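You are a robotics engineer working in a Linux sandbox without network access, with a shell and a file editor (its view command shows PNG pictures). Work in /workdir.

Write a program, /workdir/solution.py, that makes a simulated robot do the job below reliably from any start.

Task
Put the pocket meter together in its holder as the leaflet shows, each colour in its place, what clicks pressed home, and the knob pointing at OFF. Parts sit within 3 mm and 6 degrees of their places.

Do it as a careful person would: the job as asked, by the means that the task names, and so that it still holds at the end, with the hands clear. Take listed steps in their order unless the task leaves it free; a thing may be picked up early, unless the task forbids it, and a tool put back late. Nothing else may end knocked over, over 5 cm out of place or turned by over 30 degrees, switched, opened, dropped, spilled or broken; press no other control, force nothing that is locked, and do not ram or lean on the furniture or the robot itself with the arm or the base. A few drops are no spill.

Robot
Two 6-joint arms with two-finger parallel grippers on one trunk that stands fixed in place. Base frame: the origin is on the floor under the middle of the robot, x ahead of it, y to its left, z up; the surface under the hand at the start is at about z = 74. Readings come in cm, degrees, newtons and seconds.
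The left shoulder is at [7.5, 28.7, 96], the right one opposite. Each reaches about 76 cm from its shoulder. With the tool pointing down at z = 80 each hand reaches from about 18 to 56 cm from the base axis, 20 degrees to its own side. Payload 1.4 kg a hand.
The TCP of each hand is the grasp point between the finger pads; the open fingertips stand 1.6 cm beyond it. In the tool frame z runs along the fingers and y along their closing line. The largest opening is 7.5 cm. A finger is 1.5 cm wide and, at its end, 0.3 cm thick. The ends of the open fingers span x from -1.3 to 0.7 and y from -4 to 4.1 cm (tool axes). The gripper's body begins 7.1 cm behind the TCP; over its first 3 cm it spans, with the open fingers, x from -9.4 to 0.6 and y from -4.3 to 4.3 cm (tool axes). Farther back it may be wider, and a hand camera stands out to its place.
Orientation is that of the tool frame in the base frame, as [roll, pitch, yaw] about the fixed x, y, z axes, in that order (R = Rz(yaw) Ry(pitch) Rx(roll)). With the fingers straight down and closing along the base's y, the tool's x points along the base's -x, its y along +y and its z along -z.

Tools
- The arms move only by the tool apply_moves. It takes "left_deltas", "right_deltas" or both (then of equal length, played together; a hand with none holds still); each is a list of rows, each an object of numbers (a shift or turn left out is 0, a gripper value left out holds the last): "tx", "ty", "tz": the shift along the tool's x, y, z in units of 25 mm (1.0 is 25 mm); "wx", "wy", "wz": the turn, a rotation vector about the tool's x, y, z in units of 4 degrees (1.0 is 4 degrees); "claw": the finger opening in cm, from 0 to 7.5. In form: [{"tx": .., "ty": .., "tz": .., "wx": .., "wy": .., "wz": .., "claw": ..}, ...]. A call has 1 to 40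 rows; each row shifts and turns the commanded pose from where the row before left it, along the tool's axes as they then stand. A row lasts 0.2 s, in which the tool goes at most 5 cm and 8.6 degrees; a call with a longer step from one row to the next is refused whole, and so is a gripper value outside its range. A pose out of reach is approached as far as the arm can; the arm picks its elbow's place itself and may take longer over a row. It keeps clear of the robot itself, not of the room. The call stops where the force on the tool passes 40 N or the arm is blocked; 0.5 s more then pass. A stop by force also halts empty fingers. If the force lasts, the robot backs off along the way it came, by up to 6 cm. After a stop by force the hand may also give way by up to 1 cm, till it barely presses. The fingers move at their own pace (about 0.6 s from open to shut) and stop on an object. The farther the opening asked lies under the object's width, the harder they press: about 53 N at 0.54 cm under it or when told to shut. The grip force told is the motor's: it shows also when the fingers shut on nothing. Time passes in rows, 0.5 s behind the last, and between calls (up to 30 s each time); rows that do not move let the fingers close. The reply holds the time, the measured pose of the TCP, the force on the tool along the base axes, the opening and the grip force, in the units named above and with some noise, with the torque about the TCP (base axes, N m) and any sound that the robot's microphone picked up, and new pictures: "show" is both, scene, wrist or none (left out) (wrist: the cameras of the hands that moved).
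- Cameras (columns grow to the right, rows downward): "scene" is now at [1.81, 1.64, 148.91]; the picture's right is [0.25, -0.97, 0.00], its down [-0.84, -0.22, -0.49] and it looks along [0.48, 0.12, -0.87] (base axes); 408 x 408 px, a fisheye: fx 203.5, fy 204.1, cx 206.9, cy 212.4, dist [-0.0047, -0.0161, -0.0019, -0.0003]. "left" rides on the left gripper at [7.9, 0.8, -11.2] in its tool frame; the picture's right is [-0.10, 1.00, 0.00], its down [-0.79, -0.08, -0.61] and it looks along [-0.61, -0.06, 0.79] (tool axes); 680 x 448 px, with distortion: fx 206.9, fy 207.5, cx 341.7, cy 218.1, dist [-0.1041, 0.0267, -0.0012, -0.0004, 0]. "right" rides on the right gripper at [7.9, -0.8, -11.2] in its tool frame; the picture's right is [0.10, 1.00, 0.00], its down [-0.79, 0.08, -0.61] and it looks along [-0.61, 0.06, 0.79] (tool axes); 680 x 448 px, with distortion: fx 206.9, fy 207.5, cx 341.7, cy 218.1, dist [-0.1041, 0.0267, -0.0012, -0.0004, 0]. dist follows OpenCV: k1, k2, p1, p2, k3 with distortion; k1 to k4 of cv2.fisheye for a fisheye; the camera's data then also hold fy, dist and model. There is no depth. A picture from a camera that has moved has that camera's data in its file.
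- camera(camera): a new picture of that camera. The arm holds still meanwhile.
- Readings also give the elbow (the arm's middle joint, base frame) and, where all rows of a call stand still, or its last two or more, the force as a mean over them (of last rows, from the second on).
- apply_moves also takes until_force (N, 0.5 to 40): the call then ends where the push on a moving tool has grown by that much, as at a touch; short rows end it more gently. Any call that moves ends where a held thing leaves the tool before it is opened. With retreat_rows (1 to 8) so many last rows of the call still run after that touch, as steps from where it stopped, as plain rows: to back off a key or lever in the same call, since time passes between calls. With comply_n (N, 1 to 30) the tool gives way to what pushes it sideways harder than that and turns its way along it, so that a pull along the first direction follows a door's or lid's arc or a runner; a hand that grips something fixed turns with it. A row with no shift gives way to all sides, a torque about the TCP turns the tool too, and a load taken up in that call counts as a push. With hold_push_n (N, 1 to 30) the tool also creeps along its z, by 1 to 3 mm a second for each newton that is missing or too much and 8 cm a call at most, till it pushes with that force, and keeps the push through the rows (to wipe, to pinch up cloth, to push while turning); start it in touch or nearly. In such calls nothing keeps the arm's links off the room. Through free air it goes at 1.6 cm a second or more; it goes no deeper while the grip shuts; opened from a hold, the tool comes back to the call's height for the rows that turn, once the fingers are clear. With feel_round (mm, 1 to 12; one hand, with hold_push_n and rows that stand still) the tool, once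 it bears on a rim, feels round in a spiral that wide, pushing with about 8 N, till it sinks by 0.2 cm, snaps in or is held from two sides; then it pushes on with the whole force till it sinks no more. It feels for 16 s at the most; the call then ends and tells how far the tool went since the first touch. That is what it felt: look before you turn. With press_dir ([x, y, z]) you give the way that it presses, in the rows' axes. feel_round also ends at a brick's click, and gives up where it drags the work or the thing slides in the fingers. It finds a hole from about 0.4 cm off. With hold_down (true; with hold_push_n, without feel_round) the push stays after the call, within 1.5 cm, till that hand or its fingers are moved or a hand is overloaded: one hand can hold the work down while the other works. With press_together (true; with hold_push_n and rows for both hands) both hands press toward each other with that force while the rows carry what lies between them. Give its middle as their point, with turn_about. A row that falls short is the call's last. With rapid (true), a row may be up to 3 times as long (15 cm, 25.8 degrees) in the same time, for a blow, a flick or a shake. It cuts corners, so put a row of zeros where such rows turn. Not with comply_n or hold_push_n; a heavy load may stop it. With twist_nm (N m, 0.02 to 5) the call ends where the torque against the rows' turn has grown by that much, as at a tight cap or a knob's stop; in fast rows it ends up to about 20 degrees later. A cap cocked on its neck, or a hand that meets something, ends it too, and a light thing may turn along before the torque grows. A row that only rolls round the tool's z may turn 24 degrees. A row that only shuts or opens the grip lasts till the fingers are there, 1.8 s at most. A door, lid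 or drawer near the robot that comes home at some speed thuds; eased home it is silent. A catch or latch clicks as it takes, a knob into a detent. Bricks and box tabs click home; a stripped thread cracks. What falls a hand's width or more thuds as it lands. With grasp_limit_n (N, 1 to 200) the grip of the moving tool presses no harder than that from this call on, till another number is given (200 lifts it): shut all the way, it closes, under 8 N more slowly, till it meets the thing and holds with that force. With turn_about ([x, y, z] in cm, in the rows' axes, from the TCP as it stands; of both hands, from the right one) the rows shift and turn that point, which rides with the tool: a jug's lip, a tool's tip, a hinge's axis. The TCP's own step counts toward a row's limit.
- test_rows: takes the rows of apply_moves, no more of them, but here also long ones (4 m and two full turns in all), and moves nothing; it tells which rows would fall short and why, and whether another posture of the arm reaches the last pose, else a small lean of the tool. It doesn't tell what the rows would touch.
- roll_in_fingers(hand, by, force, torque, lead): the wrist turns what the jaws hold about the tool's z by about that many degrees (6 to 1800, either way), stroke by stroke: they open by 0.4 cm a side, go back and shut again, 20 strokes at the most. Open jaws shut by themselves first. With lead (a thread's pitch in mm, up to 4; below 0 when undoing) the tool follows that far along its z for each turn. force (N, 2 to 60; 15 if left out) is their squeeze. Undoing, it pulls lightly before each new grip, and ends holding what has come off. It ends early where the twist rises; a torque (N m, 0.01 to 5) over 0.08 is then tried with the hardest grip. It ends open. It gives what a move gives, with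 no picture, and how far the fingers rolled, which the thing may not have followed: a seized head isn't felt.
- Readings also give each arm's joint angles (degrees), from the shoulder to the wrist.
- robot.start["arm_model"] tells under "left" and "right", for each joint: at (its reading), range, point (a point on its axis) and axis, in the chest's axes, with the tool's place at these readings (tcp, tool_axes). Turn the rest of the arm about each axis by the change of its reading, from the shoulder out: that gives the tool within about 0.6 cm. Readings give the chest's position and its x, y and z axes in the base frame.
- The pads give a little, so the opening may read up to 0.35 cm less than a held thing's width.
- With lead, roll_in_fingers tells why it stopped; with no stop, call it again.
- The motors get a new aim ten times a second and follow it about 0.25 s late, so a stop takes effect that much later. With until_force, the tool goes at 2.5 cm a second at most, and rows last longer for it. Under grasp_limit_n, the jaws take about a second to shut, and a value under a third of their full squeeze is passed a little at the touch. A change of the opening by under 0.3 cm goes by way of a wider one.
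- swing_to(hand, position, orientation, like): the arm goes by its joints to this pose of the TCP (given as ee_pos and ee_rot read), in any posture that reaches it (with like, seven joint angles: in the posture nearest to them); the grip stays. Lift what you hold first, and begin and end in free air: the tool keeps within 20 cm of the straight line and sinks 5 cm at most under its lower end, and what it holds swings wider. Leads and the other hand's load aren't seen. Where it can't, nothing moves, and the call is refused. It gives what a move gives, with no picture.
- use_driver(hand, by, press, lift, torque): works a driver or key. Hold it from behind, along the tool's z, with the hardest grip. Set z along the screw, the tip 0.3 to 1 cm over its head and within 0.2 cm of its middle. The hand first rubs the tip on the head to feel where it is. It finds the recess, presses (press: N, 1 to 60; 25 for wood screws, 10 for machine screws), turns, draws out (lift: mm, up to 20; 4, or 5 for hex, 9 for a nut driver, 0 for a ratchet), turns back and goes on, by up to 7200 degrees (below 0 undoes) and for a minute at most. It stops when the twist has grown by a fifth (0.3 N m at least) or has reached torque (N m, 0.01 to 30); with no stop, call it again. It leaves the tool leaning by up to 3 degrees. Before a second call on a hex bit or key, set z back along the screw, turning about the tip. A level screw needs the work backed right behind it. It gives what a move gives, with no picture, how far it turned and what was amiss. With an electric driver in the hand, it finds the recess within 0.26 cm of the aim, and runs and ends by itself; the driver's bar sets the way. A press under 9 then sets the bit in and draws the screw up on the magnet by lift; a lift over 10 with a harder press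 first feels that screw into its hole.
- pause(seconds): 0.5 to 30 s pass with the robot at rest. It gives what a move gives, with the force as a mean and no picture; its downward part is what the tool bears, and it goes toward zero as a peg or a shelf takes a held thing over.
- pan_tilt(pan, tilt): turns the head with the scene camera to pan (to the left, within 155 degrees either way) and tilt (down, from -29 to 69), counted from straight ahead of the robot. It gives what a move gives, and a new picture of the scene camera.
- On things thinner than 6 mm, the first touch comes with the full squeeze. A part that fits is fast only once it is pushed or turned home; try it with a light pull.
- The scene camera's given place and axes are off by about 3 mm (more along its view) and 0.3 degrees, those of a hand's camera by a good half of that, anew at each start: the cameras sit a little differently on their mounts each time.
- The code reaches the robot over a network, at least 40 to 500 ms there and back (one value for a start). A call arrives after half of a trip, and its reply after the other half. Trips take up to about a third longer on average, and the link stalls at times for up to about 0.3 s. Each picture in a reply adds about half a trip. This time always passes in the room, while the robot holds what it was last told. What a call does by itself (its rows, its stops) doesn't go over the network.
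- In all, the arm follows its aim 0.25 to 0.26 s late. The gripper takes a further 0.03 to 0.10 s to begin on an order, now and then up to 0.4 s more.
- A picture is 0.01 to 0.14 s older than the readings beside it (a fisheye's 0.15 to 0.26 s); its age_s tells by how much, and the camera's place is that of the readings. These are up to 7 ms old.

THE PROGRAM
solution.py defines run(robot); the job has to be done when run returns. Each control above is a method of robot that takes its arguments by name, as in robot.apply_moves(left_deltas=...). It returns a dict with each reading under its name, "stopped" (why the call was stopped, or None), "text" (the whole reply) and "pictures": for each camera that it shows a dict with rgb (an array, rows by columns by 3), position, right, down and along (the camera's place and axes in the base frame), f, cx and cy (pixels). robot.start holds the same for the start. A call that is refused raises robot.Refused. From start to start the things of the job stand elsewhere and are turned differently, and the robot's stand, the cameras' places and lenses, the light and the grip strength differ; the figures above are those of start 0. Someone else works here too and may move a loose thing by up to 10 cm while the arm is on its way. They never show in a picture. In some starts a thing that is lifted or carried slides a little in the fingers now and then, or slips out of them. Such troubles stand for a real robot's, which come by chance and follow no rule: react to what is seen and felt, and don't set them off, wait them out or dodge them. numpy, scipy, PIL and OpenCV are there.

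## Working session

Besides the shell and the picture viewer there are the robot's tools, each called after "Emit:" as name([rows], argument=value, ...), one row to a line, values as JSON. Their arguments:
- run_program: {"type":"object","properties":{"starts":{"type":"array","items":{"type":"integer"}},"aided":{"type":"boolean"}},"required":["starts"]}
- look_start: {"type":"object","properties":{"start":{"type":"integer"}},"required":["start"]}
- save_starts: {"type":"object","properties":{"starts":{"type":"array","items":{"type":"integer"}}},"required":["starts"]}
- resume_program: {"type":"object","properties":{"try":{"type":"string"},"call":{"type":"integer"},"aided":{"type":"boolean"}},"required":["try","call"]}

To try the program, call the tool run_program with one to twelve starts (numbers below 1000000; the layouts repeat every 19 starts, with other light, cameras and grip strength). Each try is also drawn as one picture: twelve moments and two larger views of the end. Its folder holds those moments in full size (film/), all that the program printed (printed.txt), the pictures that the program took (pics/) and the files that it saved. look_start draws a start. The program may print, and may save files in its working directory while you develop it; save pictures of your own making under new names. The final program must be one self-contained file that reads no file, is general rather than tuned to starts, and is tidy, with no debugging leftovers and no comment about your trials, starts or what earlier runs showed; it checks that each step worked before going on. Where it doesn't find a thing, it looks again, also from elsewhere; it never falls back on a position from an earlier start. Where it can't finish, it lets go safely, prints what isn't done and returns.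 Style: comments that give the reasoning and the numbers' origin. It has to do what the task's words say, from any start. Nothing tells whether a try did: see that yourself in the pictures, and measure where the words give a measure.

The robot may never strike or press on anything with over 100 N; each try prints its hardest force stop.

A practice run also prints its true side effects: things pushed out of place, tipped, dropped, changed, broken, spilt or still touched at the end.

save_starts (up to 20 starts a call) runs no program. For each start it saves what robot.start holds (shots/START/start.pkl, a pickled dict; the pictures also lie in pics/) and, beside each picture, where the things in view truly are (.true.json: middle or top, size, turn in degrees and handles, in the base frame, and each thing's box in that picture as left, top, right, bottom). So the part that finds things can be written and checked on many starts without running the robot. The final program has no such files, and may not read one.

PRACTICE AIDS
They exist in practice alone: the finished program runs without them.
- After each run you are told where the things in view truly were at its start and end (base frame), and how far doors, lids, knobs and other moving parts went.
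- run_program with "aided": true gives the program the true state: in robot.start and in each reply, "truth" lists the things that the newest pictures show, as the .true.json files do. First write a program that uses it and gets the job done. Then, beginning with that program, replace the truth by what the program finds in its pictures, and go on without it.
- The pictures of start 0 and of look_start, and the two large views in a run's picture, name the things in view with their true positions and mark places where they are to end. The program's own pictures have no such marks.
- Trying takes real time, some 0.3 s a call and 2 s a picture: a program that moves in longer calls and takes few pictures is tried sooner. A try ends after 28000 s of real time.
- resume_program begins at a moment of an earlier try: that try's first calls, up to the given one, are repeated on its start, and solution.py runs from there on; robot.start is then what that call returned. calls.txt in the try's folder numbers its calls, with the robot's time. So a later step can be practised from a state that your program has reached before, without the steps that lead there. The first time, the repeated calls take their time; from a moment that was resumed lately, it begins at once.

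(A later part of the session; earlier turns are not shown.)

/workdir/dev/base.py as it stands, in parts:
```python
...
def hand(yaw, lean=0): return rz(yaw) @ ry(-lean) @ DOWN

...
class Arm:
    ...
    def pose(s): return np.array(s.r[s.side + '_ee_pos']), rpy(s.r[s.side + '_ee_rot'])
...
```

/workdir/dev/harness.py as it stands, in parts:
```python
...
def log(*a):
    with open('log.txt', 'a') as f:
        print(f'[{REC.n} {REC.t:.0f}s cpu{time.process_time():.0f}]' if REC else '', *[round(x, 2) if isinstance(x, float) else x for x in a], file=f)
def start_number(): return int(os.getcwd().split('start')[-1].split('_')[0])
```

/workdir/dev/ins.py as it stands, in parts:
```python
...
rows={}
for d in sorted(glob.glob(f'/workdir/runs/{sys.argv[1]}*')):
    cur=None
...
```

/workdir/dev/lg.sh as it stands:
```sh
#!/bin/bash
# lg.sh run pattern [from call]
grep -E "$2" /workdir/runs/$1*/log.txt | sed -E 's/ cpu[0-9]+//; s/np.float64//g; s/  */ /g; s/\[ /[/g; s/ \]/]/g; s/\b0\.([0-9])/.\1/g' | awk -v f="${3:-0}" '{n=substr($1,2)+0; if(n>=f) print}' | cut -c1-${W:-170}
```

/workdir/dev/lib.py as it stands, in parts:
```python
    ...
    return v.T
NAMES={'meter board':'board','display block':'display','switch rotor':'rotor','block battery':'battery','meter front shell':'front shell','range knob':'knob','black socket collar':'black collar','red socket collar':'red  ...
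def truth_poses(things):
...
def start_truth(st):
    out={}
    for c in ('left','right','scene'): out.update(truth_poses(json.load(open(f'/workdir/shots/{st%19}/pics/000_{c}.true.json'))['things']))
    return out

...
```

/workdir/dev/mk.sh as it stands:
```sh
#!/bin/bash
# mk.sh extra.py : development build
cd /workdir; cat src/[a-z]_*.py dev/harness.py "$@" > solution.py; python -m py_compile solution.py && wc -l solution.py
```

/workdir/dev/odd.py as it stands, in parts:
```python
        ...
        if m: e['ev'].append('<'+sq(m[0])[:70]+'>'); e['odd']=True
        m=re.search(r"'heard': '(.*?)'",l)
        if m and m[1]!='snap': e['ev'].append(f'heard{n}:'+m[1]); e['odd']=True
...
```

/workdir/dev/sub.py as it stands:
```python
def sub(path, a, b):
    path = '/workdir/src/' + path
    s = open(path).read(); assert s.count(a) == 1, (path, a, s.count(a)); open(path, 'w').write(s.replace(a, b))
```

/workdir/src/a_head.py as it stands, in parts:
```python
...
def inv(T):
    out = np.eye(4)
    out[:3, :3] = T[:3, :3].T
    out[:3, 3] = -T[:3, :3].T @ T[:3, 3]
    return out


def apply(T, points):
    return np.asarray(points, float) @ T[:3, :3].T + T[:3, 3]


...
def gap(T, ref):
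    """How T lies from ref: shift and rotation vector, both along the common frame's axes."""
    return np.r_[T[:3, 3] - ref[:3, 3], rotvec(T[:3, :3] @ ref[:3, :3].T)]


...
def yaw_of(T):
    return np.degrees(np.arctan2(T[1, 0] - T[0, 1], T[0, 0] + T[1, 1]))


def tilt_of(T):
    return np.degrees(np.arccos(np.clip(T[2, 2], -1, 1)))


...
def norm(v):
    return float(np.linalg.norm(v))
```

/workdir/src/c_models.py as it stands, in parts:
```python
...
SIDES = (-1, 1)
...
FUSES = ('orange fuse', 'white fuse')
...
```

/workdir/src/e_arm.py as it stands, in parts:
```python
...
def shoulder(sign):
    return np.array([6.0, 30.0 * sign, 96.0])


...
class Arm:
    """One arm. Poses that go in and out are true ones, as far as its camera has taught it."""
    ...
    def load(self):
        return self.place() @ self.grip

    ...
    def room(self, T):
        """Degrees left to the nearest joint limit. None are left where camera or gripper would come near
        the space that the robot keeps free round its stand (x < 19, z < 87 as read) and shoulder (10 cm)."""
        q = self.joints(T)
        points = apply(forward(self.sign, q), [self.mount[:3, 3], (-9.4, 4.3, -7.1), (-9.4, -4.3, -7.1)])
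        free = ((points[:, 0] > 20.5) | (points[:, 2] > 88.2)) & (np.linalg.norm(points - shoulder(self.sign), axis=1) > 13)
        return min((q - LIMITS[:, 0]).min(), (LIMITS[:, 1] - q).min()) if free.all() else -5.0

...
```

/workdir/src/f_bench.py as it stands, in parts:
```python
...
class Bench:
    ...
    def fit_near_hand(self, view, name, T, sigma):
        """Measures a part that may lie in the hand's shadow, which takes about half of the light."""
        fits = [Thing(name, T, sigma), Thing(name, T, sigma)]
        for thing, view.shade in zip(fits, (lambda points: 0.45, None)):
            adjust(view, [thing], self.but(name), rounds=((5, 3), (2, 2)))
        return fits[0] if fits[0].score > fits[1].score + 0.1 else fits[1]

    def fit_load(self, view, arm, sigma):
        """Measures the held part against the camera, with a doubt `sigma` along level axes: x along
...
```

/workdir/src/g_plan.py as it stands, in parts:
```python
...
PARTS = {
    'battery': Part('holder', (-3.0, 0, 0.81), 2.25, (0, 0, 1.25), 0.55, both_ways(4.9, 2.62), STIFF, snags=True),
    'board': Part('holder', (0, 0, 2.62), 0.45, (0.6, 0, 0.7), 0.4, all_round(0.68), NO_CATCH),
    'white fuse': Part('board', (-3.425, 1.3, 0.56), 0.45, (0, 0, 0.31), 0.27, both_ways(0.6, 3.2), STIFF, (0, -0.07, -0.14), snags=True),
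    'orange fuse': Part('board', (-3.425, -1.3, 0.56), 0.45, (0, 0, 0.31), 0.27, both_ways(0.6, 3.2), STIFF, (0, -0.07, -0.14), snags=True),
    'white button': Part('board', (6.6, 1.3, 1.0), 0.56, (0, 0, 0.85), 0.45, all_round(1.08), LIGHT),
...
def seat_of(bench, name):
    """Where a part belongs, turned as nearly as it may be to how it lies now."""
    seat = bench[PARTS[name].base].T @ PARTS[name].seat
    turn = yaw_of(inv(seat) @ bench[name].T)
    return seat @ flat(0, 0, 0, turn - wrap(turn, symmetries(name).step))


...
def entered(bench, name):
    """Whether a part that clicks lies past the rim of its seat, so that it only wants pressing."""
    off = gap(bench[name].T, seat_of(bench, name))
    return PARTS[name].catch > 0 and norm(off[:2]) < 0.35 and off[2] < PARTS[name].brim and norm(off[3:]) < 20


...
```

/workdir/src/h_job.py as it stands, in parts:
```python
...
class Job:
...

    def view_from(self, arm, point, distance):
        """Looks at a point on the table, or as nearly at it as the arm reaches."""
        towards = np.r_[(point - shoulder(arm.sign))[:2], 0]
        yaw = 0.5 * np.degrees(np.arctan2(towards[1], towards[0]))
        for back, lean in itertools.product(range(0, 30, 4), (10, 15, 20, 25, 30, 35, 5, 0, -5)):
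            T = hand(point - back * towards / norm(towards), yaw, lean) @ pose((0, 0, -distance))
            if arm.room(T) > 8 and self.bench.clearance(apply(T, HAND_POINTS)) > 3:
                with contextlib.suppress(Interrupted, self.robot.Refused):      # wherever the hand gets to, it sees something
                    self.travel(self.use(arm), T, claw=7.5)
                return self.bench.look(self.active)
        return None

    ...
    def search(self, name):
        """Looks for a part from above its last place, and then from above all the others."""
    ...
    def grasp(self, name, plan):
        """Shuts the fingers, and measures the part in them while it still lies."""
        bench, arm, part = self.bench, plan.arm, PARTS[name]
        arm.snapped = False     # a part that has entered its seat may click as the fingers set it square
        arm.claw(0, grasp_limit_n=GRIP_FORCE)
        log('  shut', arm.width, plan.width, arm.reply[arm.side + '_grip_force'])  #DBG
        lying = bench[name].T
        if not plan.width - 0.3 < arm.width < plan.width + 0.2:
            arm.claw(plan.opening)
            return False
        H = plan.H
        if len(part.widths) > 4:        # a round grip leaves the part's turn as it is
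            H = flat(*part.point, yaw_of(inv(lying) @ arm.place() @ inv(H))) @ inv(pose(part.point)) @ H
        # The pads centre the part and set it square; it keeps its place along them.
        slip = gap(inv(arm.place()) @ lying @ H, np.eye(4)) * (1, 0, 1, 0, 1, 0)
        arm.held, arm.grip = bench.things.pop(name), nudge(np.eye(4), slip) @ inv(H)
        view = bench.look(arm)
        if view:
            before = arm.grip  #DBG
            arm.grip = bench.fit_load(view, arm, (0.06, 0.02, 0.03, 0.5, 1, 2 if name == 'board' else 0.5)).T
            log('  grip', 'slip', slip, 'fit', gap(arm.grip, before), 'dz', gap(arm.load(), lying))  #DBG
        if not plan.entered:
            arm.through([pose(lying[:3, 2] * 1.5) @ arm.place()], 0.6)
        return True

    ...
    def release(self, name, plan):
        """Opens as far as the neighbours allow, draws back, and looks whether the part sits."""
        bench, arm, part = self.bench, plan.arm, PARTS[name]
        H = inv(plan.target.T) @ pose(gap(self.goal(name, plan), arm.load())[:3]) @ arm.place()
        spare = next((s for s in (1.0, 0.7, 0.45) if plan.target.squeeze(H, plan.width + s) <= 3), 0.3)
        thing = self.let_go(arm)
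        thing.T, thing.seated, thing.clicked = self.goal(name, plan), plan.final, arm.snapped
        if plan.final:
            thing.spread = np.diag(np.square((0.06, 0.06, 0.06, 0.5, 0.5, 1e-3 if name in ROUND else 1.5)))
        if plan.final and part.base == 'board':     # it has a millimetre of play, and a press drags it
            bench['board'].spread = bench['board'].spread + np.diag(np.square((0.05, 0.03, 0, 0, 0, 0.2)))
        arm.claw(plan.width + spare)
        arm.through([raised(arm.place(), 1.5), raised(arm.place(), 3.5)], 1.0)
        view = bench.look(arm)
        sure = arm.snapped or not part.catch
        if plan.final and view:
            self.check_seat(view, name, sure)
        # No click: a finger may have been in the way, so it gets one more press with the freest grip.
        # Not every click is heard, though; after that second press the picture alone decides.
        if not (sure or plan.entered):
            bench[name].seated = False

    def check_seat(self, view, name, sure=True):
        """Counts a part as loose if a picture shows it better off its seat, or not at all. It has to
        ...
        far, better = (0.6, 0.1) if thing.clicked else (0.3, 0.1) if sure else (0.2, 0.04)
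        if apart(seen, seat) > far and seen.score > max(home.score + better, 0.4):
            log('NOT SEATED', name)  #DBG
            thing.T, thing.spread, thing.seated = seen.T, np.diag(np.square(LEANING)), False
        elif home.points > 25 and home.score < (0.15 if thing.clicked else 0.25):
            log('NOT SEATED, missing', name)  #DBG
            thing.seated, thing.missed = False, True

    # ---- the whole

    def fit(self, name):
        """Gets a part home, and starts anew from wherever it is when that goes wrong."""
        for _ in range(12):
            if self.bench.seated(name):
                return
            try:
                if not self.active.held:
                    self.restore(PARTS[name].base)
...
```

```bash
cd /workdir && ls -la /tmp/looks_* | awk '{print $5,$9}'; ls -d runs/*/pics 2>/dev/null | wc -l; for r in 033_start235 030_start186 030_start187 026_start155 026_start158; do echo == $r; python - $r <<'EOF'
import sys,re
L=open(f'/workdir/runs/{sys.argv[1]}/log.txt').read().splitlines()
want={'033_start235':'white fuse','030_start186':'white fuse','030_start187':'battery','026_start155':'orange fuse','026_start158':'black button'}[sys.argv[1]]
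part=None;k=0
for l in L:
    m=re.search(r"PLAN (.*?) (True|False) \('",l)
    if m: part=m[1]
    if part==want and re.search(r'  in |press|SEAT|height|grip slip|PLAN|heard',l) and k<22:
        k+=1;print(re.sub(r'\b0\.(\d)',r'.\1',re.sub(' +',' ',re.sub(r' \d+s cpu\d+','',l)))[:135])
EOF
done
```

```text
8246130 /tmp/looks_018_start23.pkl
8245820 /tmp/looks_018_start27.pkl
22908952 /tmp/looks_019.pkl
10082128 /tmp/looks_025_start165.pkl
5496058 /tmp/looks_026_start154.pkl
11912467 /tmp/looks_028_start163.pkl
28416198 /tmp/looks_028_start166.pkl
1831327 /tmp/looks_029_start182.pkl
28409575 /tmp/looks_031_start205.pkl
37577043 /tmp/looks_032_start209.pkl
5495593 /tmp/looks_032_start213.pkl
1
== 033_start235
[69] PLAN white fuse True ('right', np.float64(5.1), 'yaw', 3, 0, 'lean', 30, 1.0, 0, array([45.6, 4.5, 77.2]))
[80] grip slip [-.01 -0. .06 0. .02 0. ] fit [-.09 0. .01 .03 .94 .04] dz [ .09 .02 .03 -.01 .96 .08]
[92] in [-.03 .01 .14 -.08 .6 -.08] [-3.3, -3.5, 4.6] .52 False
[93] press7 [-.18 -.07 .04 -.28 .93 .17] [1.0, .6, 8.7] .52 False
[94] height .24
[95] press12 [-.29 -.19 -.21 -.49 1.15 .19] [1.5, .7, 14.2] .52 False
[96] press17 [-.42 -.31 -.53 -.81 1.48 .19] [-.7, -.4, 18.7] .52 False
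[97] press22 [-.62 -.52 -.82 -1.25 1.87 .27] [-.8, -2.2, 24.0] .52 False
[101] SEAT white fuse False .56 80 [-.01 .01 -.02 -0. 0. .26] .6 [-.03 .02 -.15 .14 -.66 1.02]
[101] PLAN white fuse True ('left', np.float64(6.2), 'yaw', 1, 1, 'lean', 24, 1.0, -.07, array([45.6, 4.5, 77.2]))
[112] grip slip [ .04 -0. -0. 0. -.02 -0. ] fit [-0. 0. 0. -0. .01 -.01] dz [-.03 .04 .03 .16 .07 -.05]
[113] press7 [-.37 .09 -.16 .38 .5 1.22] [.8, -1.2, 8.9] .55 False
[114] press12 [-.44 .13 -.24 .46 .63 1.21] [-.1, .6, 15.1] .55 False
[115] press17 [-.59 .25 -.35 .76 .98 1.12] [-1.8, 1.4, 20.0] .55 False
[116] press22 [-.85 .42 -.61 1.09 1.45 1.12] [-.3, -.5, 26.2] .55 False
[120] SEAT white fuse False .62 87 [-.02 .01 -.02 -0. .03 .23] .65 [-.05 -.03 -.21 .2 -5.15 2.52]
== 030_start186
[71] PLAN white fuse True ('left', np.float64(4.5), 'yaw', 13, 0, 'lean', 8, 1.0, -.14, array([45.6, 14.5, 77.2]))
[78] grip slip [-.06 0. -.03 -0. .03 0. ] fit [ 0. 0. 0. -0. -.13 -.03] dz [ .02 -0. -.03 -.02 -.12 .11]
[84] in [ .01 -.01 .43 .1 -.23 -.39] [-3.5, 1.5, 6.5] .52 False
[85] press7 [-.03 .07 .32 .32 -.18 -.37] [-.7, -.1, 10.9] .52 False
[86] height .45
[87] press12 [-.03 .09 .02 .36 -.14 -.07] [-1.7, -.3, 14.0] .52 False
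[88] press17 [-.07 .11 -.08 .43 -.03 -.07] [-.3, .0, 21.0] .52 False
[90] press3 [ .36 -.03 .14 .27 -.67 .04] [-8.4, .9, 5.0] .52 False
[91] press17 [ .14 .03 -.1 .36 -.17 -.07] [-2.1, .1, 20.1] .52 False
[93] press3 [-.38 .02 .08 .19 1.02 -.26] [4.7, .1, 7.0] .52 False
[94] press17 [-.21 .1 -.1 .52 .54 -.12] [1.7, -.3, 19.6] .52 False
[95] press22 [-.29 .17 -.46 .71 .73 -.11] [-.5, -.2, 24.6] .53 False
[99] SEAT white fuse False .69 103 [ .11 .01 .07 -0. .09 -.01] .81 [ .15 .01 .28 .11 -5.37 .03]
[99] NOT SEATED white fuse
[99] PLAN white fuse True ('left', np.float64(.6), 'yaw', 0, 0, 'lean', 16, 1.0, 0, array([45.7, 14.5, 77.5]))
[109] grip slip [ .02 -0. .03 -0. -.05 -0. ] fit [-.04 -.01 0. -.06 .19 -.12] dz [-0. -.06 0. -.26 .2 -.33]
[110] press7 [ .04 -.03 .08 -.33 -6.37 -.21] [-1.5, .2, 10.5] .53 False
[111] press12 [-.03 -.03 -.03 -.32 -6.18 -.34] [-1.7, -.3, 15.3] .53 False
[112] press17 [-.19 .04 -.19 -.23 -5.98 -.34] [-.9, .9, 20.9] .53 False
[114] press3 [ .51 -.05 .14 -.37 -7.39 -.01] [-8.8, 1.0, 1.9] .53 False
[115] press17 [ .11 -.01 -.15 -.26 -6.3 -.25] [-3.7, -.2, 20.7] .53 False
[117] press3 [-.08 -.08 -.05 -.4 -5.88 -.41] [5.1, 1.0, 10.1] .53 False
== 030_start187
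[14] PLAN battery True ('right', np.float64(1.9), 'yaw', 312, 90, 'lean', 8, 1.0, 0, array([35.6, 8.1, 74.8]))
[24] grip slip [ .02 -0. -.01 0. .06 0. ] fit [ .12 -0. 0. -.02 .26 .1 ] dz [ .06 .01 -.03 .29 .06 -.17]
[37] in [-.05 .01 .35 -.85 .05 .04] [-1.2, -3.3, 5.0] 2.56 False
[38] press7 [-.1 -0. .21 -.87 .18 .05] [-1.6, -1.7, 9.5] 2.56 False
[39] height .41
[40] press12 [-.13 -.02 .06 -.85 .25 .13] [.4, .3, 14.1] 2.56 False
[41] press17 [-.14 -.05 -.4 -.94 .29 .12] [.7, .6, 19.3] 2.56 False
[43] press3 [ .21 .08 -.14 -.76 -.47 .03] [-8.8, -4.0, 2.9] 2.58 False
[44] press17 [-.1 -.04 -.39 -.92 .29 .19] [-1.9, .7, 17.7] 2.59 False
[46] press3 [-.5 -.08 -.17 -1.1 .91 .33] [5.9, .1, 4.9] 2.55 False
[47] press17 [-.39 .02 -.37 -.92 .65 .32] [2.3, -.7, 18.2] 2.6 False
[48] press22 [-.46 -.14 -.57 -1.22 .75 .31] [.8, .0, 24.1] 2.6 False
[52] SEAT battery False .75 166 [-.05 0. -.01 -.13 -.07 .56] .75 [-.05 0. -.04 -.76 -.18 .86]
[52] PLAN battery True ('right', np.float64(1.0), 'yaw', 90, 90, 'lean', 8, 1.0, 0, array([35.6, 8.2, 74.8]))
[57] PLAN battery True ('right', np.float64(1.1), 'yaw', 90, 90, 'lean', 16, 1.0, 0, array([35.6, 8.2, 74.8]))
[67] grip slip [ .05 -0. -.01 -0. -.06 0. ] fit [-.04 0. -0. 0. .61 .03] dz [ .02 -.01 .01 -.62 -.21 .01]
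[68] press7 [-.08 -.14 -.16 -1.58 .04 .82] [-.4, -.6, 11.0] 2.59 False
[69] press12 [-.1 -.21 -.28 -1.76 .07 .8 ] [.2, .0, 14.8] 2.59 False
[70] press17 [-.13 -.25 -.36 -1.82 .1 .8 ] [.5, .9, 20.2] 2.59 False
[72] press3 [ .22 .02 -.12 -1.39 -.64 .73] [-10.4, -2.5, 4.6] 2.58 False
[73] press17 [ 0. -.21 -.36 -1.83 -.19 .85] [-1.6, .9, 20.8] 2.57 False
[75] press3 [-.49 -.1 -.15 -1.69 .68 .95] [5.3, 1.2, 8.3] 2.57 False
== 026_start155
[85] PLAN orange fuse True ('left', np.float64(2.2), 'yaw', 3, 0, 'lean', 8, 1.0, -.1, array([35.7, 11.8, 77.2]))
[93] grip slip [ .03 -0. .04 -0. -.09 0. ] fit [-.02 0. 0. -.01 .15 -.14] dz [ .04 .04 .02 -.01 .12 .34]
[99] in [-.06 .03 .08 .09 .36 -.27] [-2.4, 2.0, 6.0] .52 False
[100] press7 [-.07 .09 -.06 .28 .38 -.24] [.0, -.9, 8.2] .52 False
[101] height .08
[102] press12 [-.07 .1 -.32 .32 .46 -.21] [1.4, -1.0, 14.6] .52 False
[103] press17 [-.12 .13 -.42 .38 .55 -.21] [.5, .2, 17.8] .52 False
[105] press3 [ .4 .16 -.07 .44 -.49 -.04] [-6.5, -.2, 1.9] .52 False
[106] press17 [ .13 .17 -.41 .35 .1 .1 ] [-.7, -.4, 18.4] .52 False
[108] press3 [-.45 -.06 -.2 -0. 1.26 -.37] [6.5, .0, 5.6] .52 False
[109] press17 [-.23 .03 -.41 .37 .72 -.31] [.9, .0, 15.8] .52 False
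[110] press22 [-.21 .05 -.52 .43 .66 -.29] [-1.0, -.5, 22.3] .52 False
[114] SEAT orange fuse False .78 97 [-.02 -.01 -.01 0. -.02 .01] .79 [-.03 -.01 -.05 -.18 .8 .11]
[114] PLAN orange fuse True ('left', np.float64(3.5), 'yaw', 0, 0, 'lean', 24, 1.0, -.1, array([35.6, 11.8, 77.2]))
[121] grip slip [-.11 -0. -.03 0. -.29 0. ] fit [-.01 0. -0. .01 .02 .01] dz [-.01 .04 -0. .22 0. .06]
[122] press7 [-.21 .02 -.26 .19 .63 -.11] [.5, -.4, 6.5] .51 False
[123] press12 [-.3 .02 -.35 .09 .82 -.08] [-.2, -.5, 11.4] .51 False
[125] press7 [-.31 .02 -.37 .17 .85 -.09] [.3, -1.1, 12.4] .51 False
[126] press12 [-.32 .02 -.38 .17 .86 -.09] [1.5, -.4, 11.6] .51 False
[127] press17 [-.32 .02 -.38 .17 .86 -.09] [.3, -.5, 13.6] .51 False
[129] press3 [ .03 .12 -.34 .44 .25 .07] [-6.3, .4, 14.7] .51 False
[130] press17 [-.2 .02 -.54 .09 .86 .06] [-3.4, -1.0, 21.5] .51 False
== 026_start158
[128] PLAN black button True ('left', np.float64(.1), 'yaw', 315, 330, 'lean', 16, 1.0, 0, array([45.6, 11.9, 77.7]))
[136] grip slip [ .04 -0. -.12 0. .36 -0. ] fit [ .02 0. 0. .01 -.06 -0. ] dz [ .02 .07 -.03 .02 -.06 -.11]
[145] in [-.11 .03 .08 .41 .09 -.3 ] [-4.5, 1.5, 6.0] 1.01 False
[146] press7 [-.17 .02 -.02 .41 .27 -.33] [.5, .5, 9.4] 1.01 False
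[147] height .19
[148] press12 [-.22 .02 -.13 .38 .42 -.33] [-.8, .1, 13.9] 1.01 False
[149] press17 [-.67 .23 -.94 .95 1.6 -.33] [-.1, .0, 18.1] 1.01 False
[150] press22 [-.77 .27 -1.05 1.02 1.85 -.24] [-.8, -.2, 21.8] 1.01 False
[154] SEAT black button False .13 59 [-0. -0. -0. 0. -0. -0.] .14 [-.04 .01 -.33 -1.38 -.95 -.2 ]
[154] NOT SEATED black button
[154] PLAN black button True ('left', np.float64(.1), 'yaw', 330, 330, 'lean', 8, 1.0, 0, array([45.6, 11.9, 77.3]))
[156] PLAN black button True ('left', np.float64(1.5), 'yaw', 329, 344, 'lean', 8, 1.0, 0, array([45.4, 12. , 77.3]))
[164] grip slip [ 0. -0. .08 -0. .17 0. ] fit [-.01 0. -0. 0. -.01 0. ] dz [ .01 .03 .03 -.15 -.15 -.06]
[165] press7 [-.29 -.12 -.56 10.08 -5.76 -7.28] [-1.7, 2.5, 9.0] .83 False
[166] press12 [-.33 -.15 -.67 9.98 -5.66 -7.2 ] [-.3, -.5, 12.7] .83 False
[167] press17 [-.37 -.12 -.76 10.07 -5.53 -7.22] [.8, -.4, 16.8] .83 False
[168] press22 [-.43 -.14 -.89 10.07 -5.25 -7.16] [-2.3, 1.1, 22.1] .84 False
[172] SEAT black button False .17 53 [-0. -0. -0. 0. -0. -0.] .25 [-.06 -.03 -.18 -.14 -.73 .2 ]
[172] NOT SEATED black button
[172] PLAN black button True ('left', np.float64(.1), 'yaw', 330, 330, 'lean', 8, 1.0, 0, array([45.6, 12. , 77.5]))
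[181] PLAN black button True ('left', np.float64(.4), 'yaw', 331, 1, 'lean', 8, 1.0, 0, array([45.5, 12. , 77.4]))
[188] PLAN black button True ('left', np.float64(.2), 'yaw', 331, 331, 'lean', 16, 1.0, 0, array([45.5, 12. , 77.4]))
```

```bash
cd /workdir && python - <<'EOF'
import pickle,re,glob,collections
def calls(p):
    f=open(p,'rb');o=[]
    while True:
        try:o.append(pickle.load(f))
        except Exception: return o
for r,a,b in (('033_start235',60,150),('030_start187',14,110),('026_start155',60,140),('034_start255',14,130),('034_start270',271,330)):
    print(r,[(n,nm,rr.get('heard')) for n,nm,k,rr in calls(f'runs/{r}/calls.pkl') if a<=n<=b and ('heard' in rr or re.search('heard|snap|click|sound',rr.get('text','')))])
c=collections.Counter()
for p in sorted(glob.glob('runs/0[23]*/calls.pkl')):
    for n,nm,k,rr in calls(p):
        if 'heard' in rr: c[nm,rr['heard']]+=1
print(c)
EOF
ls -d runs/*/pics; W=150 dev/lg.sh 030_start187 'press|SEAT|PLAN|EXTRA' 75 | head -8; W=150 dev/lg.sh 034_start270 'press|  in |SEAT|PLAN|EXTRA|shut' 271 | head -14
```

```text
033_start235 [(145, 'apply_moves', 'snap')]
030_start187 []
026_start155 [(81, 'apply_moves', 'snap')]
034_start255 [(38, 'apply_moves', 'snap'), (125, 'apply_moves', 'snap')]
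034_start270 [(303, 'apply_moves', 'snap'), (324, 'apply_moves', 'snap')]
Counter({('apply_moves', 'snap'): 417, ('apply_moves', 'pop'): 2})
runs/002_start7/pics
[75 168s] press3 [-.49 -.1 -.15 -1.69 .68 .95] [5.3, 1.2, 8.3] 2.57 False
[76 170s] press17 [-.38 -.12 -.36 -1.78 .38 .88] [1.1, .1, 18.8] 2.57 False
[77 172s] press22 [-.43 -.31 -.57 -2.15 .38 .93] [-1.1, -.4, 24.3] 2.57 False
[81 178s] SEAT battery False .71 155 [-.02 .03 .01 -.15 -.04 .49] .73 [-.04 .05 -.02 -.57 .39 .55]
[81 178s] PLAN board True ('left', (.2), 'yaw', 328, 345, 'lean', 8, 1.0, 0, array([38.6, 8.1, 76.6]))
[103 229s] SEAT board False .7 579 [-.01 -.06 .05 -.08 .04 -.05] .72 [-.05 -.05 .13 -.29 .44 -.18]
[103 229s] PLAN white fuse True ('left', (18.2), 'yaw', 2, 359, 'lean', 0, 1.0, -.14, array([35.2, 9.4, 77.3]))
[118 272s] press7 [.03 .08 -.09 .56 -.11 -.15] [-.9, .4, 10.3] .53 False
[271 571s] SEAT knob True .91 177 [.01 -0. -.01 -.1 .03 .35] .91 [.01 -.02 -.01 -.85 -.04 .35]
[271 571s] PLAN black collar True ('left', (.1), 'yaw', 315, 330, 'lean', 16, 1.0, 0, array([32.3, 14.4, 78.7]))
[280 591s] shut 1.47 1.56 21.7
[289 608s] in [.08 -.06 -.16 -.21 .52 .06] [-1.7, -.2, 3.4] 1.47 False
[290 610s] press7 [.02 .03 -.22 -.02 .57 -.01] [1.7, -.6, 9.4] 1.47 False
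[292 614s] press12 [0. .06 -.26 .12 .62 .07] [1.7, -.8, 14.2] 1.47 False
[296 619s] SEAT black collar False .86 112 [-0. -.01 -.01 .01 .02 0.] .86 [.01 -.03 -.05 -.43 1.49 -.18]
[296 619s] PLAN black collar True ('left', (.1), 'yaw', 330, 330, 'lean', 16, 1.0, 0, array([32.2, 14.4, 78.7]))
[303 632s] EXTRA {'heard': 'snap'}
[303 632s] shut 1.46 1.56 20.0
[307 636s] SEAT black collar True .87 109 [0. -.01 -0. -.01 .04 -0.] .88 [-.01 -.01 -.04 .35 2.74 .02]
[307 636s] PLAN red collar True ('left', (.1), 'yaw', 315, 330, 'lean', 16, 1.0, 0, array([32.2, 11.8, 78.7]))
[314 652s] shut 1.49 1.56 22.2
[324 670s] EXTRA {'heard': 'snap'}
```

```bash
cd /workdir && python -c "
import json
t=json.load(open('shots/0/pics/000_right.true.json'))
print([x for x in t['things'] if 'fuse' in x['name']][:1])"; cat dev/fuses.py; python dev/fuses.py fuse | tail -60 | cut -c1-150
```

```text
[{'name': 'white fuse', 'centre': [39.8, -8.0, 75.9], 'size': [0.6, 3.2, 0.6], 'yaw': -87.0, 'tilt': 0, 'foot_top_z': [75.6, 76.2], 'box': [372, 183, 378, 201]}]
import glob,re,sys
for d in sorted(glob.glob('/workdir/runs/02[3-9]*')+glob.glob('/workdir/runs/0[3-9]*')):
    cur=None; out=[]
    for l in open(d+'/log.txt'):
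        m=re.search(r"PLAN (.*?) (True|False) \('(.).*?\(([\d.]+)\).*'yaw', (\d+), (\d+), 'lean', (-?\d+), \S+ (\S+),",l)
        if m:
            cur=None
            if sys.argv[1] in m[1] and m[2]=='True': cur=[f'{m[1][0]}{m[3]} y{m[6]} l{m[7]} s{m[8]}']; out.append(cur)
        if cur is None: continue
        m=re.search(r"\] +(in|press\d+) \[(.*?)\].* (True|False)",l)
        if m:
            g=m[2].split(); cur.append((f"in({10*float(g[0]):.1f},{10*float(g[1]):.1f},{10*float(g[2]):.1f})" if m[1]=='in' else m[1][5:])+'*'*(m[3]=='True'))
        m=re.search(r"height (\S+)",l)
        if m: cur.append(f'h{10*float(m[1]):.1f}')
        m=re.search(r"SEAT .*? (True|False) \S+ \d+ \[.*?\] \S+ \[(.*?)\]",l)
        if m and len(cur)>1 and not cur[-1].startswith('S'): g=list(map(float,m[2].split())); cur.append(f'S{10*g[0]:.1f},{10*g[2]:.1f}')
    for c in out: print(d.split('/')[-1].replace('_start','/'),' '.join(c))
031/205 ol y0 l16 s0 in(0.1,0.6,3.5) 7 h3.5 12 17* S-0.2,-0.0
032/209 wl y0 l30 s0 in(0.2,0.1,1.5) 7 h1.8 12* S-0.4,-0.3
032/209 or y0 l30 s0 in(0.1,0.1,1.6) 7 h2.8 12 17 3 17 3 17 22 S0.7,2.1
032/209 ol y0 l16 s-0.07 7 12 17 3 17 3 17 22 S1.1,3.6
032/209 ol y0 l24 s-0.07
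032/209 or y0 l30 s0
032/209 or y0 l30 s0
032/209 or y0 l30 s0
032/209 or y0 l30 s0
032/209 or y0 l30 s0
032/209 or y0 l30 s0
032/210 wl y0 l8 s-0.14 in(-0.2,-0.6,2.8) 7* S0.1,0.6
032/210 or y0 l8 s-0.14
032/210 or y0 l8 s-0.14
032/210 or y0 l36 s0
032/210 or y0 l8 s-0.14 in(-0.1,-0.4,2.2) 7* S-0.0,0.1
032/213 wl y359 l0 s-0.14 in(-0.4,0.5,1.6) 7* S-0.6,-0.4
032/213 ol y359 l0 s-0.14 in(-0.4,0.8,1.2) 7 h0.5 12 17 3 17 3 17 22 S-0.3,-0.7
032/213 ol y358 l24 s-0.07 7* S-0.3,-0.5
032/214 wl y0 l30 s0 in(0.7,0.1,0.8) 7* S0.1,0.4
032/214 ol y0 l30 s0 in(0.5,0.0,0.6) 7 h0.8 12* S-0.4,-0.9
032/216 wr y0 l30 s0 in(-0.5,0.4,1.8) 7* S-0.4,-0.8
032/216 or y0 l30 s0 in(-0.0,-0.8,1.0) 7 h1.4 12* S-0.1,-0.1
032/218 wl y0 l16 s-0.14 in(-0.7,-0.0,1.1) 7 h1.4 12* S-0.3,-0.3
032/218 ol y0 l30 s0 in(0.8,0.4,-0.2) 7 h1.4 12* S-0.3,-0.3
032/222 wl y0 l30 s0
032/222 wl y0 l24 s-0.07
032/222 wl y0 l36 s0
032/222 wl y0 l16 s-0.14
032/222 wl y0 l8 s-0.14
032/222 wl y0 l41 s0
032/222 wl y0 l30 s0
032/224 wl y0 l8 s-0.14 in(0.1,0.5,4.5) 7 h4.8 in(0.5,0.1,3.9) 7 h4.7 in(0.4,0.5,4.4) 7* S-0.0,0.1
032/224 ol y0 l8 s-0.14 in(-0.9,0.3,2.8) 7* S-0.1,-0.5
033/228 wl y0 l30 s0 in(-0.2,0.1,0.8) 7* S-0.1,0.2
033/228 ol y0 l30 s0 in(-0.1,-0.0,0.9) 7 h1.2 12* S-0.3,-0.7
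033/229 wl y0 l8 s-0.07 in(-0.8,0.1,1.2) 7* S-0.2,-0.1
033/229 ol y0 l8 s-0.07 in(-0.7,0.3,1.1) 7* S-0.3,-0.5
033/232 wl y0 l0 s-0.14 in(-0.4,0.5,2.2) 7 h0.7 12* S-0.3,0.0
033/232 ol y0 l0 s-0.14 in(-0.4,0.3,1.8) 7 h0.9 12* S-0.3,-0.6
033/235 wr y0 l30 s0 in(-0.3,0.1,1.4) 7 h2.4 12 17 22 S-0.3,-1.5
033/235 wl y1 l24 s-0.07 7 12 17 22 S-0.5,-2.1
033/235 or y0 l30 s0 in(0.2,-0.1,1.8) 7 h1.5 12* S-0.3,-0.4
033/241 wl y0 l30 s0 in(0.7,0.5,1.9) 7* S0.1,0.2
033/241 ol y0 l30 s0 in(0.2,-0.2,1.6) 7* S-0.4,-0.2
033/243 wl y0 l24 s-0.07 in(-0.1,0.2,2.8) 7* S0.3,0.1
033/243 ol y0 l16 s0 in(0.1,-0.6,3.7) 7 h4.1 in(1.3,-0.4,3.4) 7 h4.2 in(-0.1,0.6,2.9) 7* S0.2,-0.1
034/249 wl y0 l0 s-0.14 in(-0.4,-0.2,1.4) 7* S0.1,0.1
034/249 ol y0 l0 s-0.14 in(-0.2,-0.1,1.2) 7 h0.7 12* S-0.2,-0.1
034/251 wl y0 l0 s-0.14 in(-0.9,0.3,2.2) 7 h0.9 12* S-0.1,0.1
034/251 ol y0 l0 s-0.14 in(-0.3,1.0,1.8) 7 h1.0 12 17* S-0.1,-0.5
034/255 wl y0 l30 s0 in(-1.0,0.4,1.1) 7 h2.1 12 17 22 S-0.3,-0.7
034/255 wl y1 l16 s-0.07 7 12 17 22 S0.3,-2.2
034/255 ol y0 l30 s0 in(-0.0,-0.5,1.2) 7 h1.2 12* S-0.4,-0.6
034/258 wr y0 l30 s0 in(-0.3,-0.6,2.4) 7 h1.8 12* S-0.2,-0.3
034/258 or y0 l30 s0 in(0.0,-0.4,2.5) 7* S-0.0,-0.1
034/264 wl y0 l30 s0 in(0.0,-0.5,1.0) 7 h2.6 12* S-0.2,0.3
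034/264 ol y0 l30 s0 in(0.5,-0.0,0.7) 7 h0.3 12* S0.4,0.8
034/270 wl y0 l0 s-0.14 in(-0.8,-0.0,2.6) 7* S-0.1,-0.2
034/270 ol y0 l0 s-0.14 in(0.9,0.2,1.9) 7* S0.4,0.2
```

```bash
cd /workdir && cat > dev/fuses2.py <<'EOF'
# fuses2.py FROM : how far the fits moved a held fuse along its axis (mm), by lean and colour
import glob,re,sys,collections,numpy as np
rows=collections.defaultdict(list)
for d in sorted(glob.glob('/workdir/runs/0*')):
    if int(d.split('/')[-1][:3])<int(sys.argv[1]): continue
    cur=None
    for l in open(d+'/log.txt'):
        m=re.search(r"PLAN (.*?) (True|False) \('(.).*?'lean', (-?\d+)",l)
        if m: cur=dict(c=m[1][0],lean=int(m[4]),run=d.split('start')[1],load=0) if 'fuse' in m[1] and m[2]=='True' else None
        if cur is None: continue
        m=re.search(r"grip slip.*dz \[ *(\S+) +\S+ +(\S+)",l)
        if m: cur['dx']=float(m[1]); cur['dz']=float(m[2])
        m=re.search(r" load \S+ \[ *(\S+)",l)
        if m and 'in' not in cur: cur['load']-=float(m[1])
        m=re.search(r"\] +in \[ *(\S+)",l)
        if m and 'in' not in cur: cur['in']=float(m[1]); rows[cur['lean'],cur['c']].append(cur); cur['ok']=None; continue
        if m and cur['ok'] is None: cur['ok']='R'
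        m=re.search(r"SEAT .*? (True|False)",l)
        if m and cur.get('ok',1) is None: cur['ok']='' if m[1]=='True' else '!'
for k in sorted(rows): print(k,' '.join(f"{10*r['dx']:+.1f}{10*r['load']:+.1f}/{10*r['in']:+.1f}{r['ok']+r['run'] if r['ok'] else ''}" for r in rows[k]))
EOF
python dev/fuses2.py 26
```

```text
(-12, 'w') +0.4-0.2/-0.9
(0, 'o') +0.5+0.0/-1.1 +0.3+0.0/-0.5 +0.3+0.0/-0.7 +0.2-0.2/+0.5 +0.6+0.0/-0.4!213 +0.6+0.1/-0.4 +0.7+0.1/-0.2 +0.6+0.2/-0.3 +0.2+0.0/+0.9
(0, 'w') +0.2+0.1/-0.7 +0.1+0.0/-1.5 +0.7-0.1/-0.5 +0.1+0.0/-0.8 +0.9+0.1/-0.9 +0.4+0.0/-0.4 +0.4+0.1/-0.4 +0.4+0.0/-0.4 +0.5+0.0/-0.9 +0.4+0.0/-0.8
(8, 'o') +0.4-0.1/-0.6!155 +0.7+0.0/-0.0 +0.1+0.0/-0.7 +0.5+0.0/-0.2 +0.5-0.1/-0.3 +0.3-0.1/-1.3 +0.6+0.0/-0.5 +0.7+0.0/-0.8 +1.3+0.1/-0.2 +0.5+0.1/-0.9 +0.4+0.1/-0.7 +0.1+0.0/-0.2 +0.3-0.1/-0.3 +1.1+0.1/-1.1 -0.3-0.1/-0.1 +0.2+0.0/-0.9 +0.4+0.0/-0.7
(8, 'w') +0.3+0.0/-0.9 -0.1+0.0/-0.4 +1.0+0.0/+0.0 +0.9+0.0/-0.5 +0.1+0.0/-0.2 +0.2+0.0/-1.9 +0.6+0.0/-0.0 +0.3+0.0/-1.1 +0.5+0.0/-0.4 +1.0+0.1/+0.2 +0.2-0.2/+0.1!186 +0.2+0.0/-0.8 +0.9+0.2/-1.2 +0.5+0.0/-0.4 +0.1-0.1/+0.7R205 +0.3+0.0/-0.2 +0.0+0.0/+0.1R224 +0.3+0.0/-0.8
(16, 'o') +0.9+0.0/-0.2 -0.3+0.0/+0.1 +0.3-0.1/+0.1R243
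(16, 'w') +0.5-0.1/-0.7
(24, 'o') +0.9+0.0/-0.1
(24, 'w') +0.6+0.0/-0.0 +0.3-0.2/-0.1
(30, 'o') +0.2+0.0/+0.6 +0.4+0.0/+0.2 +0.6+0.0/+0.1 +0.5+0.0/+0.6 -0.9+0.0/+0.1!209 +0.8+0.1/+0.5 -0.0+0.0/-0.0 +0.4+0.0/+0.8 +0.6+0.0/-0.1 +0.4+0.0/+0.2 +0.4+0.0/+0.2 +0.4+0.1/-0.0 +0.5+0.1/+0.0 +0.1+0.1/+0.5
(30, 'w') +0.3+0.0/+0.2 +0.1+0.0/-0.4 +0.6+0.0/-0.4 +0.4+0.0/+0.4 +0.5+0.0/+0.2 +0.6+0.0/+0.7 +0.3+0.0/-0.5 +0.5+0.0/-0.2 +0.9+0.0/-0.3!235 -0.4+0.0/+0.7 +1.2+0.1/-1.0!255 +0.5+0.0/-0.3 -0.2+0.1/+0.0
```

```bash
cd /workdir && export OMP_NUM_THREADS=1 OPENBLAS_NUM_THREADS=1 && python - <<'EOF'
exec(open('dev/sub.py').read())
sub('h_job.py','''    def view_from(self, arm, point, distance):
        """Looks at a point on the table, or as nearly at it as the arm reaches."""
        towards = np.r_[(point - shoulder(arm.sign))[:2], 0]
        yaw = 0.5 * np.degrees(np.arctan2(towards[1], towards[0]))
        for back, lean in itertools.product(range(0, 30, 4), (10, 15, 20, 25, 30, 35, 5, 0, -5)):
            T = hand(point - back * towards / norm(towards), yaw, lean) @ pose((0, 0, -distance))
''','''    def view_from(self, arm, point, distance, yaws=None, leans=(10, 15, 20, 25, 30, 35, 5, 0, -5)):
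        """Looks at a point on the table, or as nearly at it as the arm reaches."""
        towards = np.r_[(point - shoulder(arm.sign))[:2], 0]
        yaws = yaws or [0.5 * np.degrees(np.arctan2(towards[1], towards[0]))]
        for back, yaw, lean in itertools.product(range(0, 30, 4), yaws, leans):
            T = hand(point - back * towards / norm(towards), yaw, lean) @ pose((0, 0, -distance))
''')
sub('h_job.py','''            arm.grip = bench.fit_load(view, arm, (0.06, 0.02, 0.03, 0.5, 1, 2 if name == 'board' else 0.5)).T
''','''            along = 0.03 if name in FUSES else 0.06     # seen from its end, a fuse hardly shows its place along the pads
            arm.grip = bench.fit_load(view, arm, (along, 0.02, 0.03, 0.5, 1, 2 if name == 'board' else 0.5)).T
''')
sub('h_job.py','''        if plan.final and view:
            self.check_seat(view, name, sure)
''','''        if plan.final and name in FUSES and not sure:
            self.check_fuse(name)
        elif plan.final and view:
            self.check_seat(view, name, sure)
''')
sub('h_job.py','''    # ---- the whole
''','''    def check_fuse(self, name):
        """Looks at a fuse from the side. With one end up on its stop it slopes by 7.5 degrees, which
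        doesn't show from its end, where the camera is while the fingers hold it."""
        bench, thing, seat = self.bench, self.bench[name], seat_of(self.bench, name)
        yaws = [yaw_of(bench['board'].T) - s * self.active.sign * turn for turn in (90, 75, 60, 45) for s in (1, -1)]
        view = self.view_from(self.active, seat[:3, 3], 6, yaws, (30, 20, 10, 0))
        thing.seated, seat = False, seat_of(bench, name)
        if not view:
            return
        guesses = [seat] + [seat @ pose((0.2 * s, 0, 0.21), (0, -7.5 * s, 0)) for s in SIDES]
        fits = [bench.fit_near_hand(view, name, T, (0.15, 0.02, 0.1, 0.01, 3, 0.5)) for T in guesses]
        seen = max(fits, key=lambda fit: fit.score)
        log('SIDE', name, seen.points, [(round(t.score, 2), gap(t.T, seat)[[0, 2, 4]]) for t in fits])  #DBG
        thing.T, thing.spread, thing.missed = seen.T, seen.spread, seen.score < 0.4
        thing.seated = not thing.missed and tilt_of(inv(seat) @ seen.T) < 3 and gap(seen.T, seat)[2] < 0.18

    # ---- the whole
''')
sub('g_plan.py','''    off = gap(bench[name].T, seat_of(bench, name))
    return PARTS[name].catch > 0 and norm(off[:2]) < 0.35 and off[2] < PARTS[name].brim and norm(off[3:]) < 20
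''','''    off = gap(inv(seat_of(bench, name)) @ bench[name].T, np.eye(4))
    within = (0.55 if name in FUSES else 0.35, 0.35)        # a fuse stays in a clip by the length of its cap
    return PARTS[name].catch > 0 and norm(off[:2] / within) < 1 and off[2] < PARTS[name].brim and norm(off[3:]) < 20
''')
EOF
cat > /tmp/t_side.py <<'EOF'
exec(open('/workdir/dev/lib.py').read())
def log(*a): pass
seen=set()
for st in range(19):
    tr=start_truth(st); H=tr['holder']; key=tuple(H[:2,3])
    if key in seen: continue
    seen.add(key)
    class R: start=pickle.load(open(f'/workdir/shots/{st}/start.pkl','rb'))
    out=[]
    for side in ('left','right'):
        arm=Arm(R,side); p=apply(H,(-3.4,0,3.2)); towards=np.r_[(p-shoulder(arm.sign))[:2],0]
        for back,yaw,lean in itertools.product(range(0,30,4),[-s*arm.sign*t for t in (90,75,60,45) for s in (1,-1)],(30,20,10,0)):
            T=hand(p-back*towards/norm(towards),yaw,lean)@pose((0,0,-6))
            if arm.room(T)>8: out.append((side[0],back,yaw,lean,((T@arm.mount)[:3,3]-p).round())); break
    print(np.array(key),*out)
EOF
python /tmp/t_side.py | sed 's/array//g'
```

```text
[48.5  8. ] ('l', 0, -90, 30, ([ 1., 16., 11.])) ('r', 0, 90, 30, ([  1., -15.,  11.]))
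[43.5  3. ] ('l', 0, -90, 30, ([ 1., 15., 11.])) ('r', 0, 90, 30, ([  1., -15.,  11.]))
[38.5  8. ] ('l', 0, -90, 30, ([ 1., 16., 11.])) ('r', 0, 90, 30, ([  1., -15.,  11.]))
[38.5 13. ] ('l', 0, -90, 30, ([ 1., 16., 11.])) ('r', 0, 90, 30, ([  1., -16.,  11.]))
[53.5 13. ] ('l', 0, -90, 30, ([ 1., 16., 11.])) ('r', 0, 60, 30, ([ -7., -14.,  11.]))
[48.5  3. ] ('l', 0, -90, 30, ([ 1., 16., 11.])) ('r', 0, 90, 30, ([  1., -16.,  11.]))
[53.5  8. ] ('l', 0, -90, 30, ([ 1., 15., 11.])) ('r', 0, 90, 30, ([  1., -15.,  11.]))
[53.5 18. ] ('l', 0, -90, 30, ([ 1., 15., 11.])) ('r', 4, 75, 30, ([ -6., -18.,  11.]))
[48.5 -2. ] ('l', 0, -90, 30, ([ 1., 15., 11.])) ('r', 0, 90, 30, ([  1., -16.,  11.]))
[43.5  8. ] ('l', 0, -90, 30, ([ 1., 15., 11.])) ('r', 0, 90, 30, ([  1., -15.,  11.]))
[48.5 13. ] ('l', 0, -90, 30, ([ 1., 16., 11.])) ('r', 0, 90, 30, ([  1., -15.,  11.]))
```

```bash
cd /workdir && cat > dev/cfg.json <<'EOF'
{"upto": 4, "maxcalls": 330, "code": "s = 1 if start_number() % 2 else -1\nCFG['bias'] = {'white fuse': [-0.18 * s, 0, 0], 'orange fuse': [0.18 * s, 0, 0]}"}
EOF
cat > dev/ftruth.py <<'EOF'
# ftruth.py RUN : the fuse episodes with the true state beside them (aided runs)
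import glob,re,sys,pickle
def sq(s): return re.sub(r'\b0\.(\d)',r'.\1',re.sub(r' +',' ',s).replace('[ ','[').replace(' ]',']').replace('array','').replace('np.float64',''))
for d in sorted(glob.glob(f'/workdir/runs/{sys.argv[1]}*')):
    f=open(d+'/calls.pkl','rb'); tr={}
    while True:
        try: n,nm,k,r=pickle.load(f)
        except Exception: break
        if nm=='camera' and r.get('truth'): tr[n]={t['name']:t for t in r['truth']}
    print('==',d.split('start')[1]); part=None; line=''
    for l in open(d+'/log.txt'):
        if not l.startswith('['): continue
        n=int(l.split()[0][1:]); m=re.search(r"PLAN (.*?) (True|False) \('(.).*?'lean', (-?\d+)",l)
        if m:
            if line: print('  ',line)
            part=m[1]; line=f'{part[0]}@{n} {m[3]}{m[4]}'+'>'*(m[2]!='True') if 'fuse' in part else ''
        if not line: continue
        m=re.search(r"\] +(in|press\d+) \[(.*?)\].* (True|False)",l)
        if m: g=[10*float(x) for x in m[2].split()]; line+=f" {m[1].replace('press','p')}({g[0]:.0f},{g[2]:.0f})"+'*'*(m[3]=='True')
        m=re.search(r"height (\S+)",l)
        if m: line+=f' h{10*float(m[1]):.1f}'
        m=re.search(r'(BIAS|INTERRUPTED|NOT SEATED|BACK|CAME ALONG|RESTORE|REFUSED|STOPPED|SIDE).*',l)
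        if m: line+=' <'+sq(m[0]).replace(part,'')[:120]+'>'
        m=re.search(r"'heard': '(.*?)'",l)
        if m: line+=' '+m[1].upper()
        if re.search(r'\] (SIDE|SEAT)',l) and part in tr.get(n,{}):
            t,b=tr[n][part],tr[n].get('meter board'); line+=f" TRUE(x{t['centre'][0]-b['centre'][0]+3.4:+.1f} z{t['centre'][2]} tilt{t['tilt']})"
    if line: print('  ',line)
EOF
bash dev/mk.sh dev/main.py
```

```text
1972 solution.py
```

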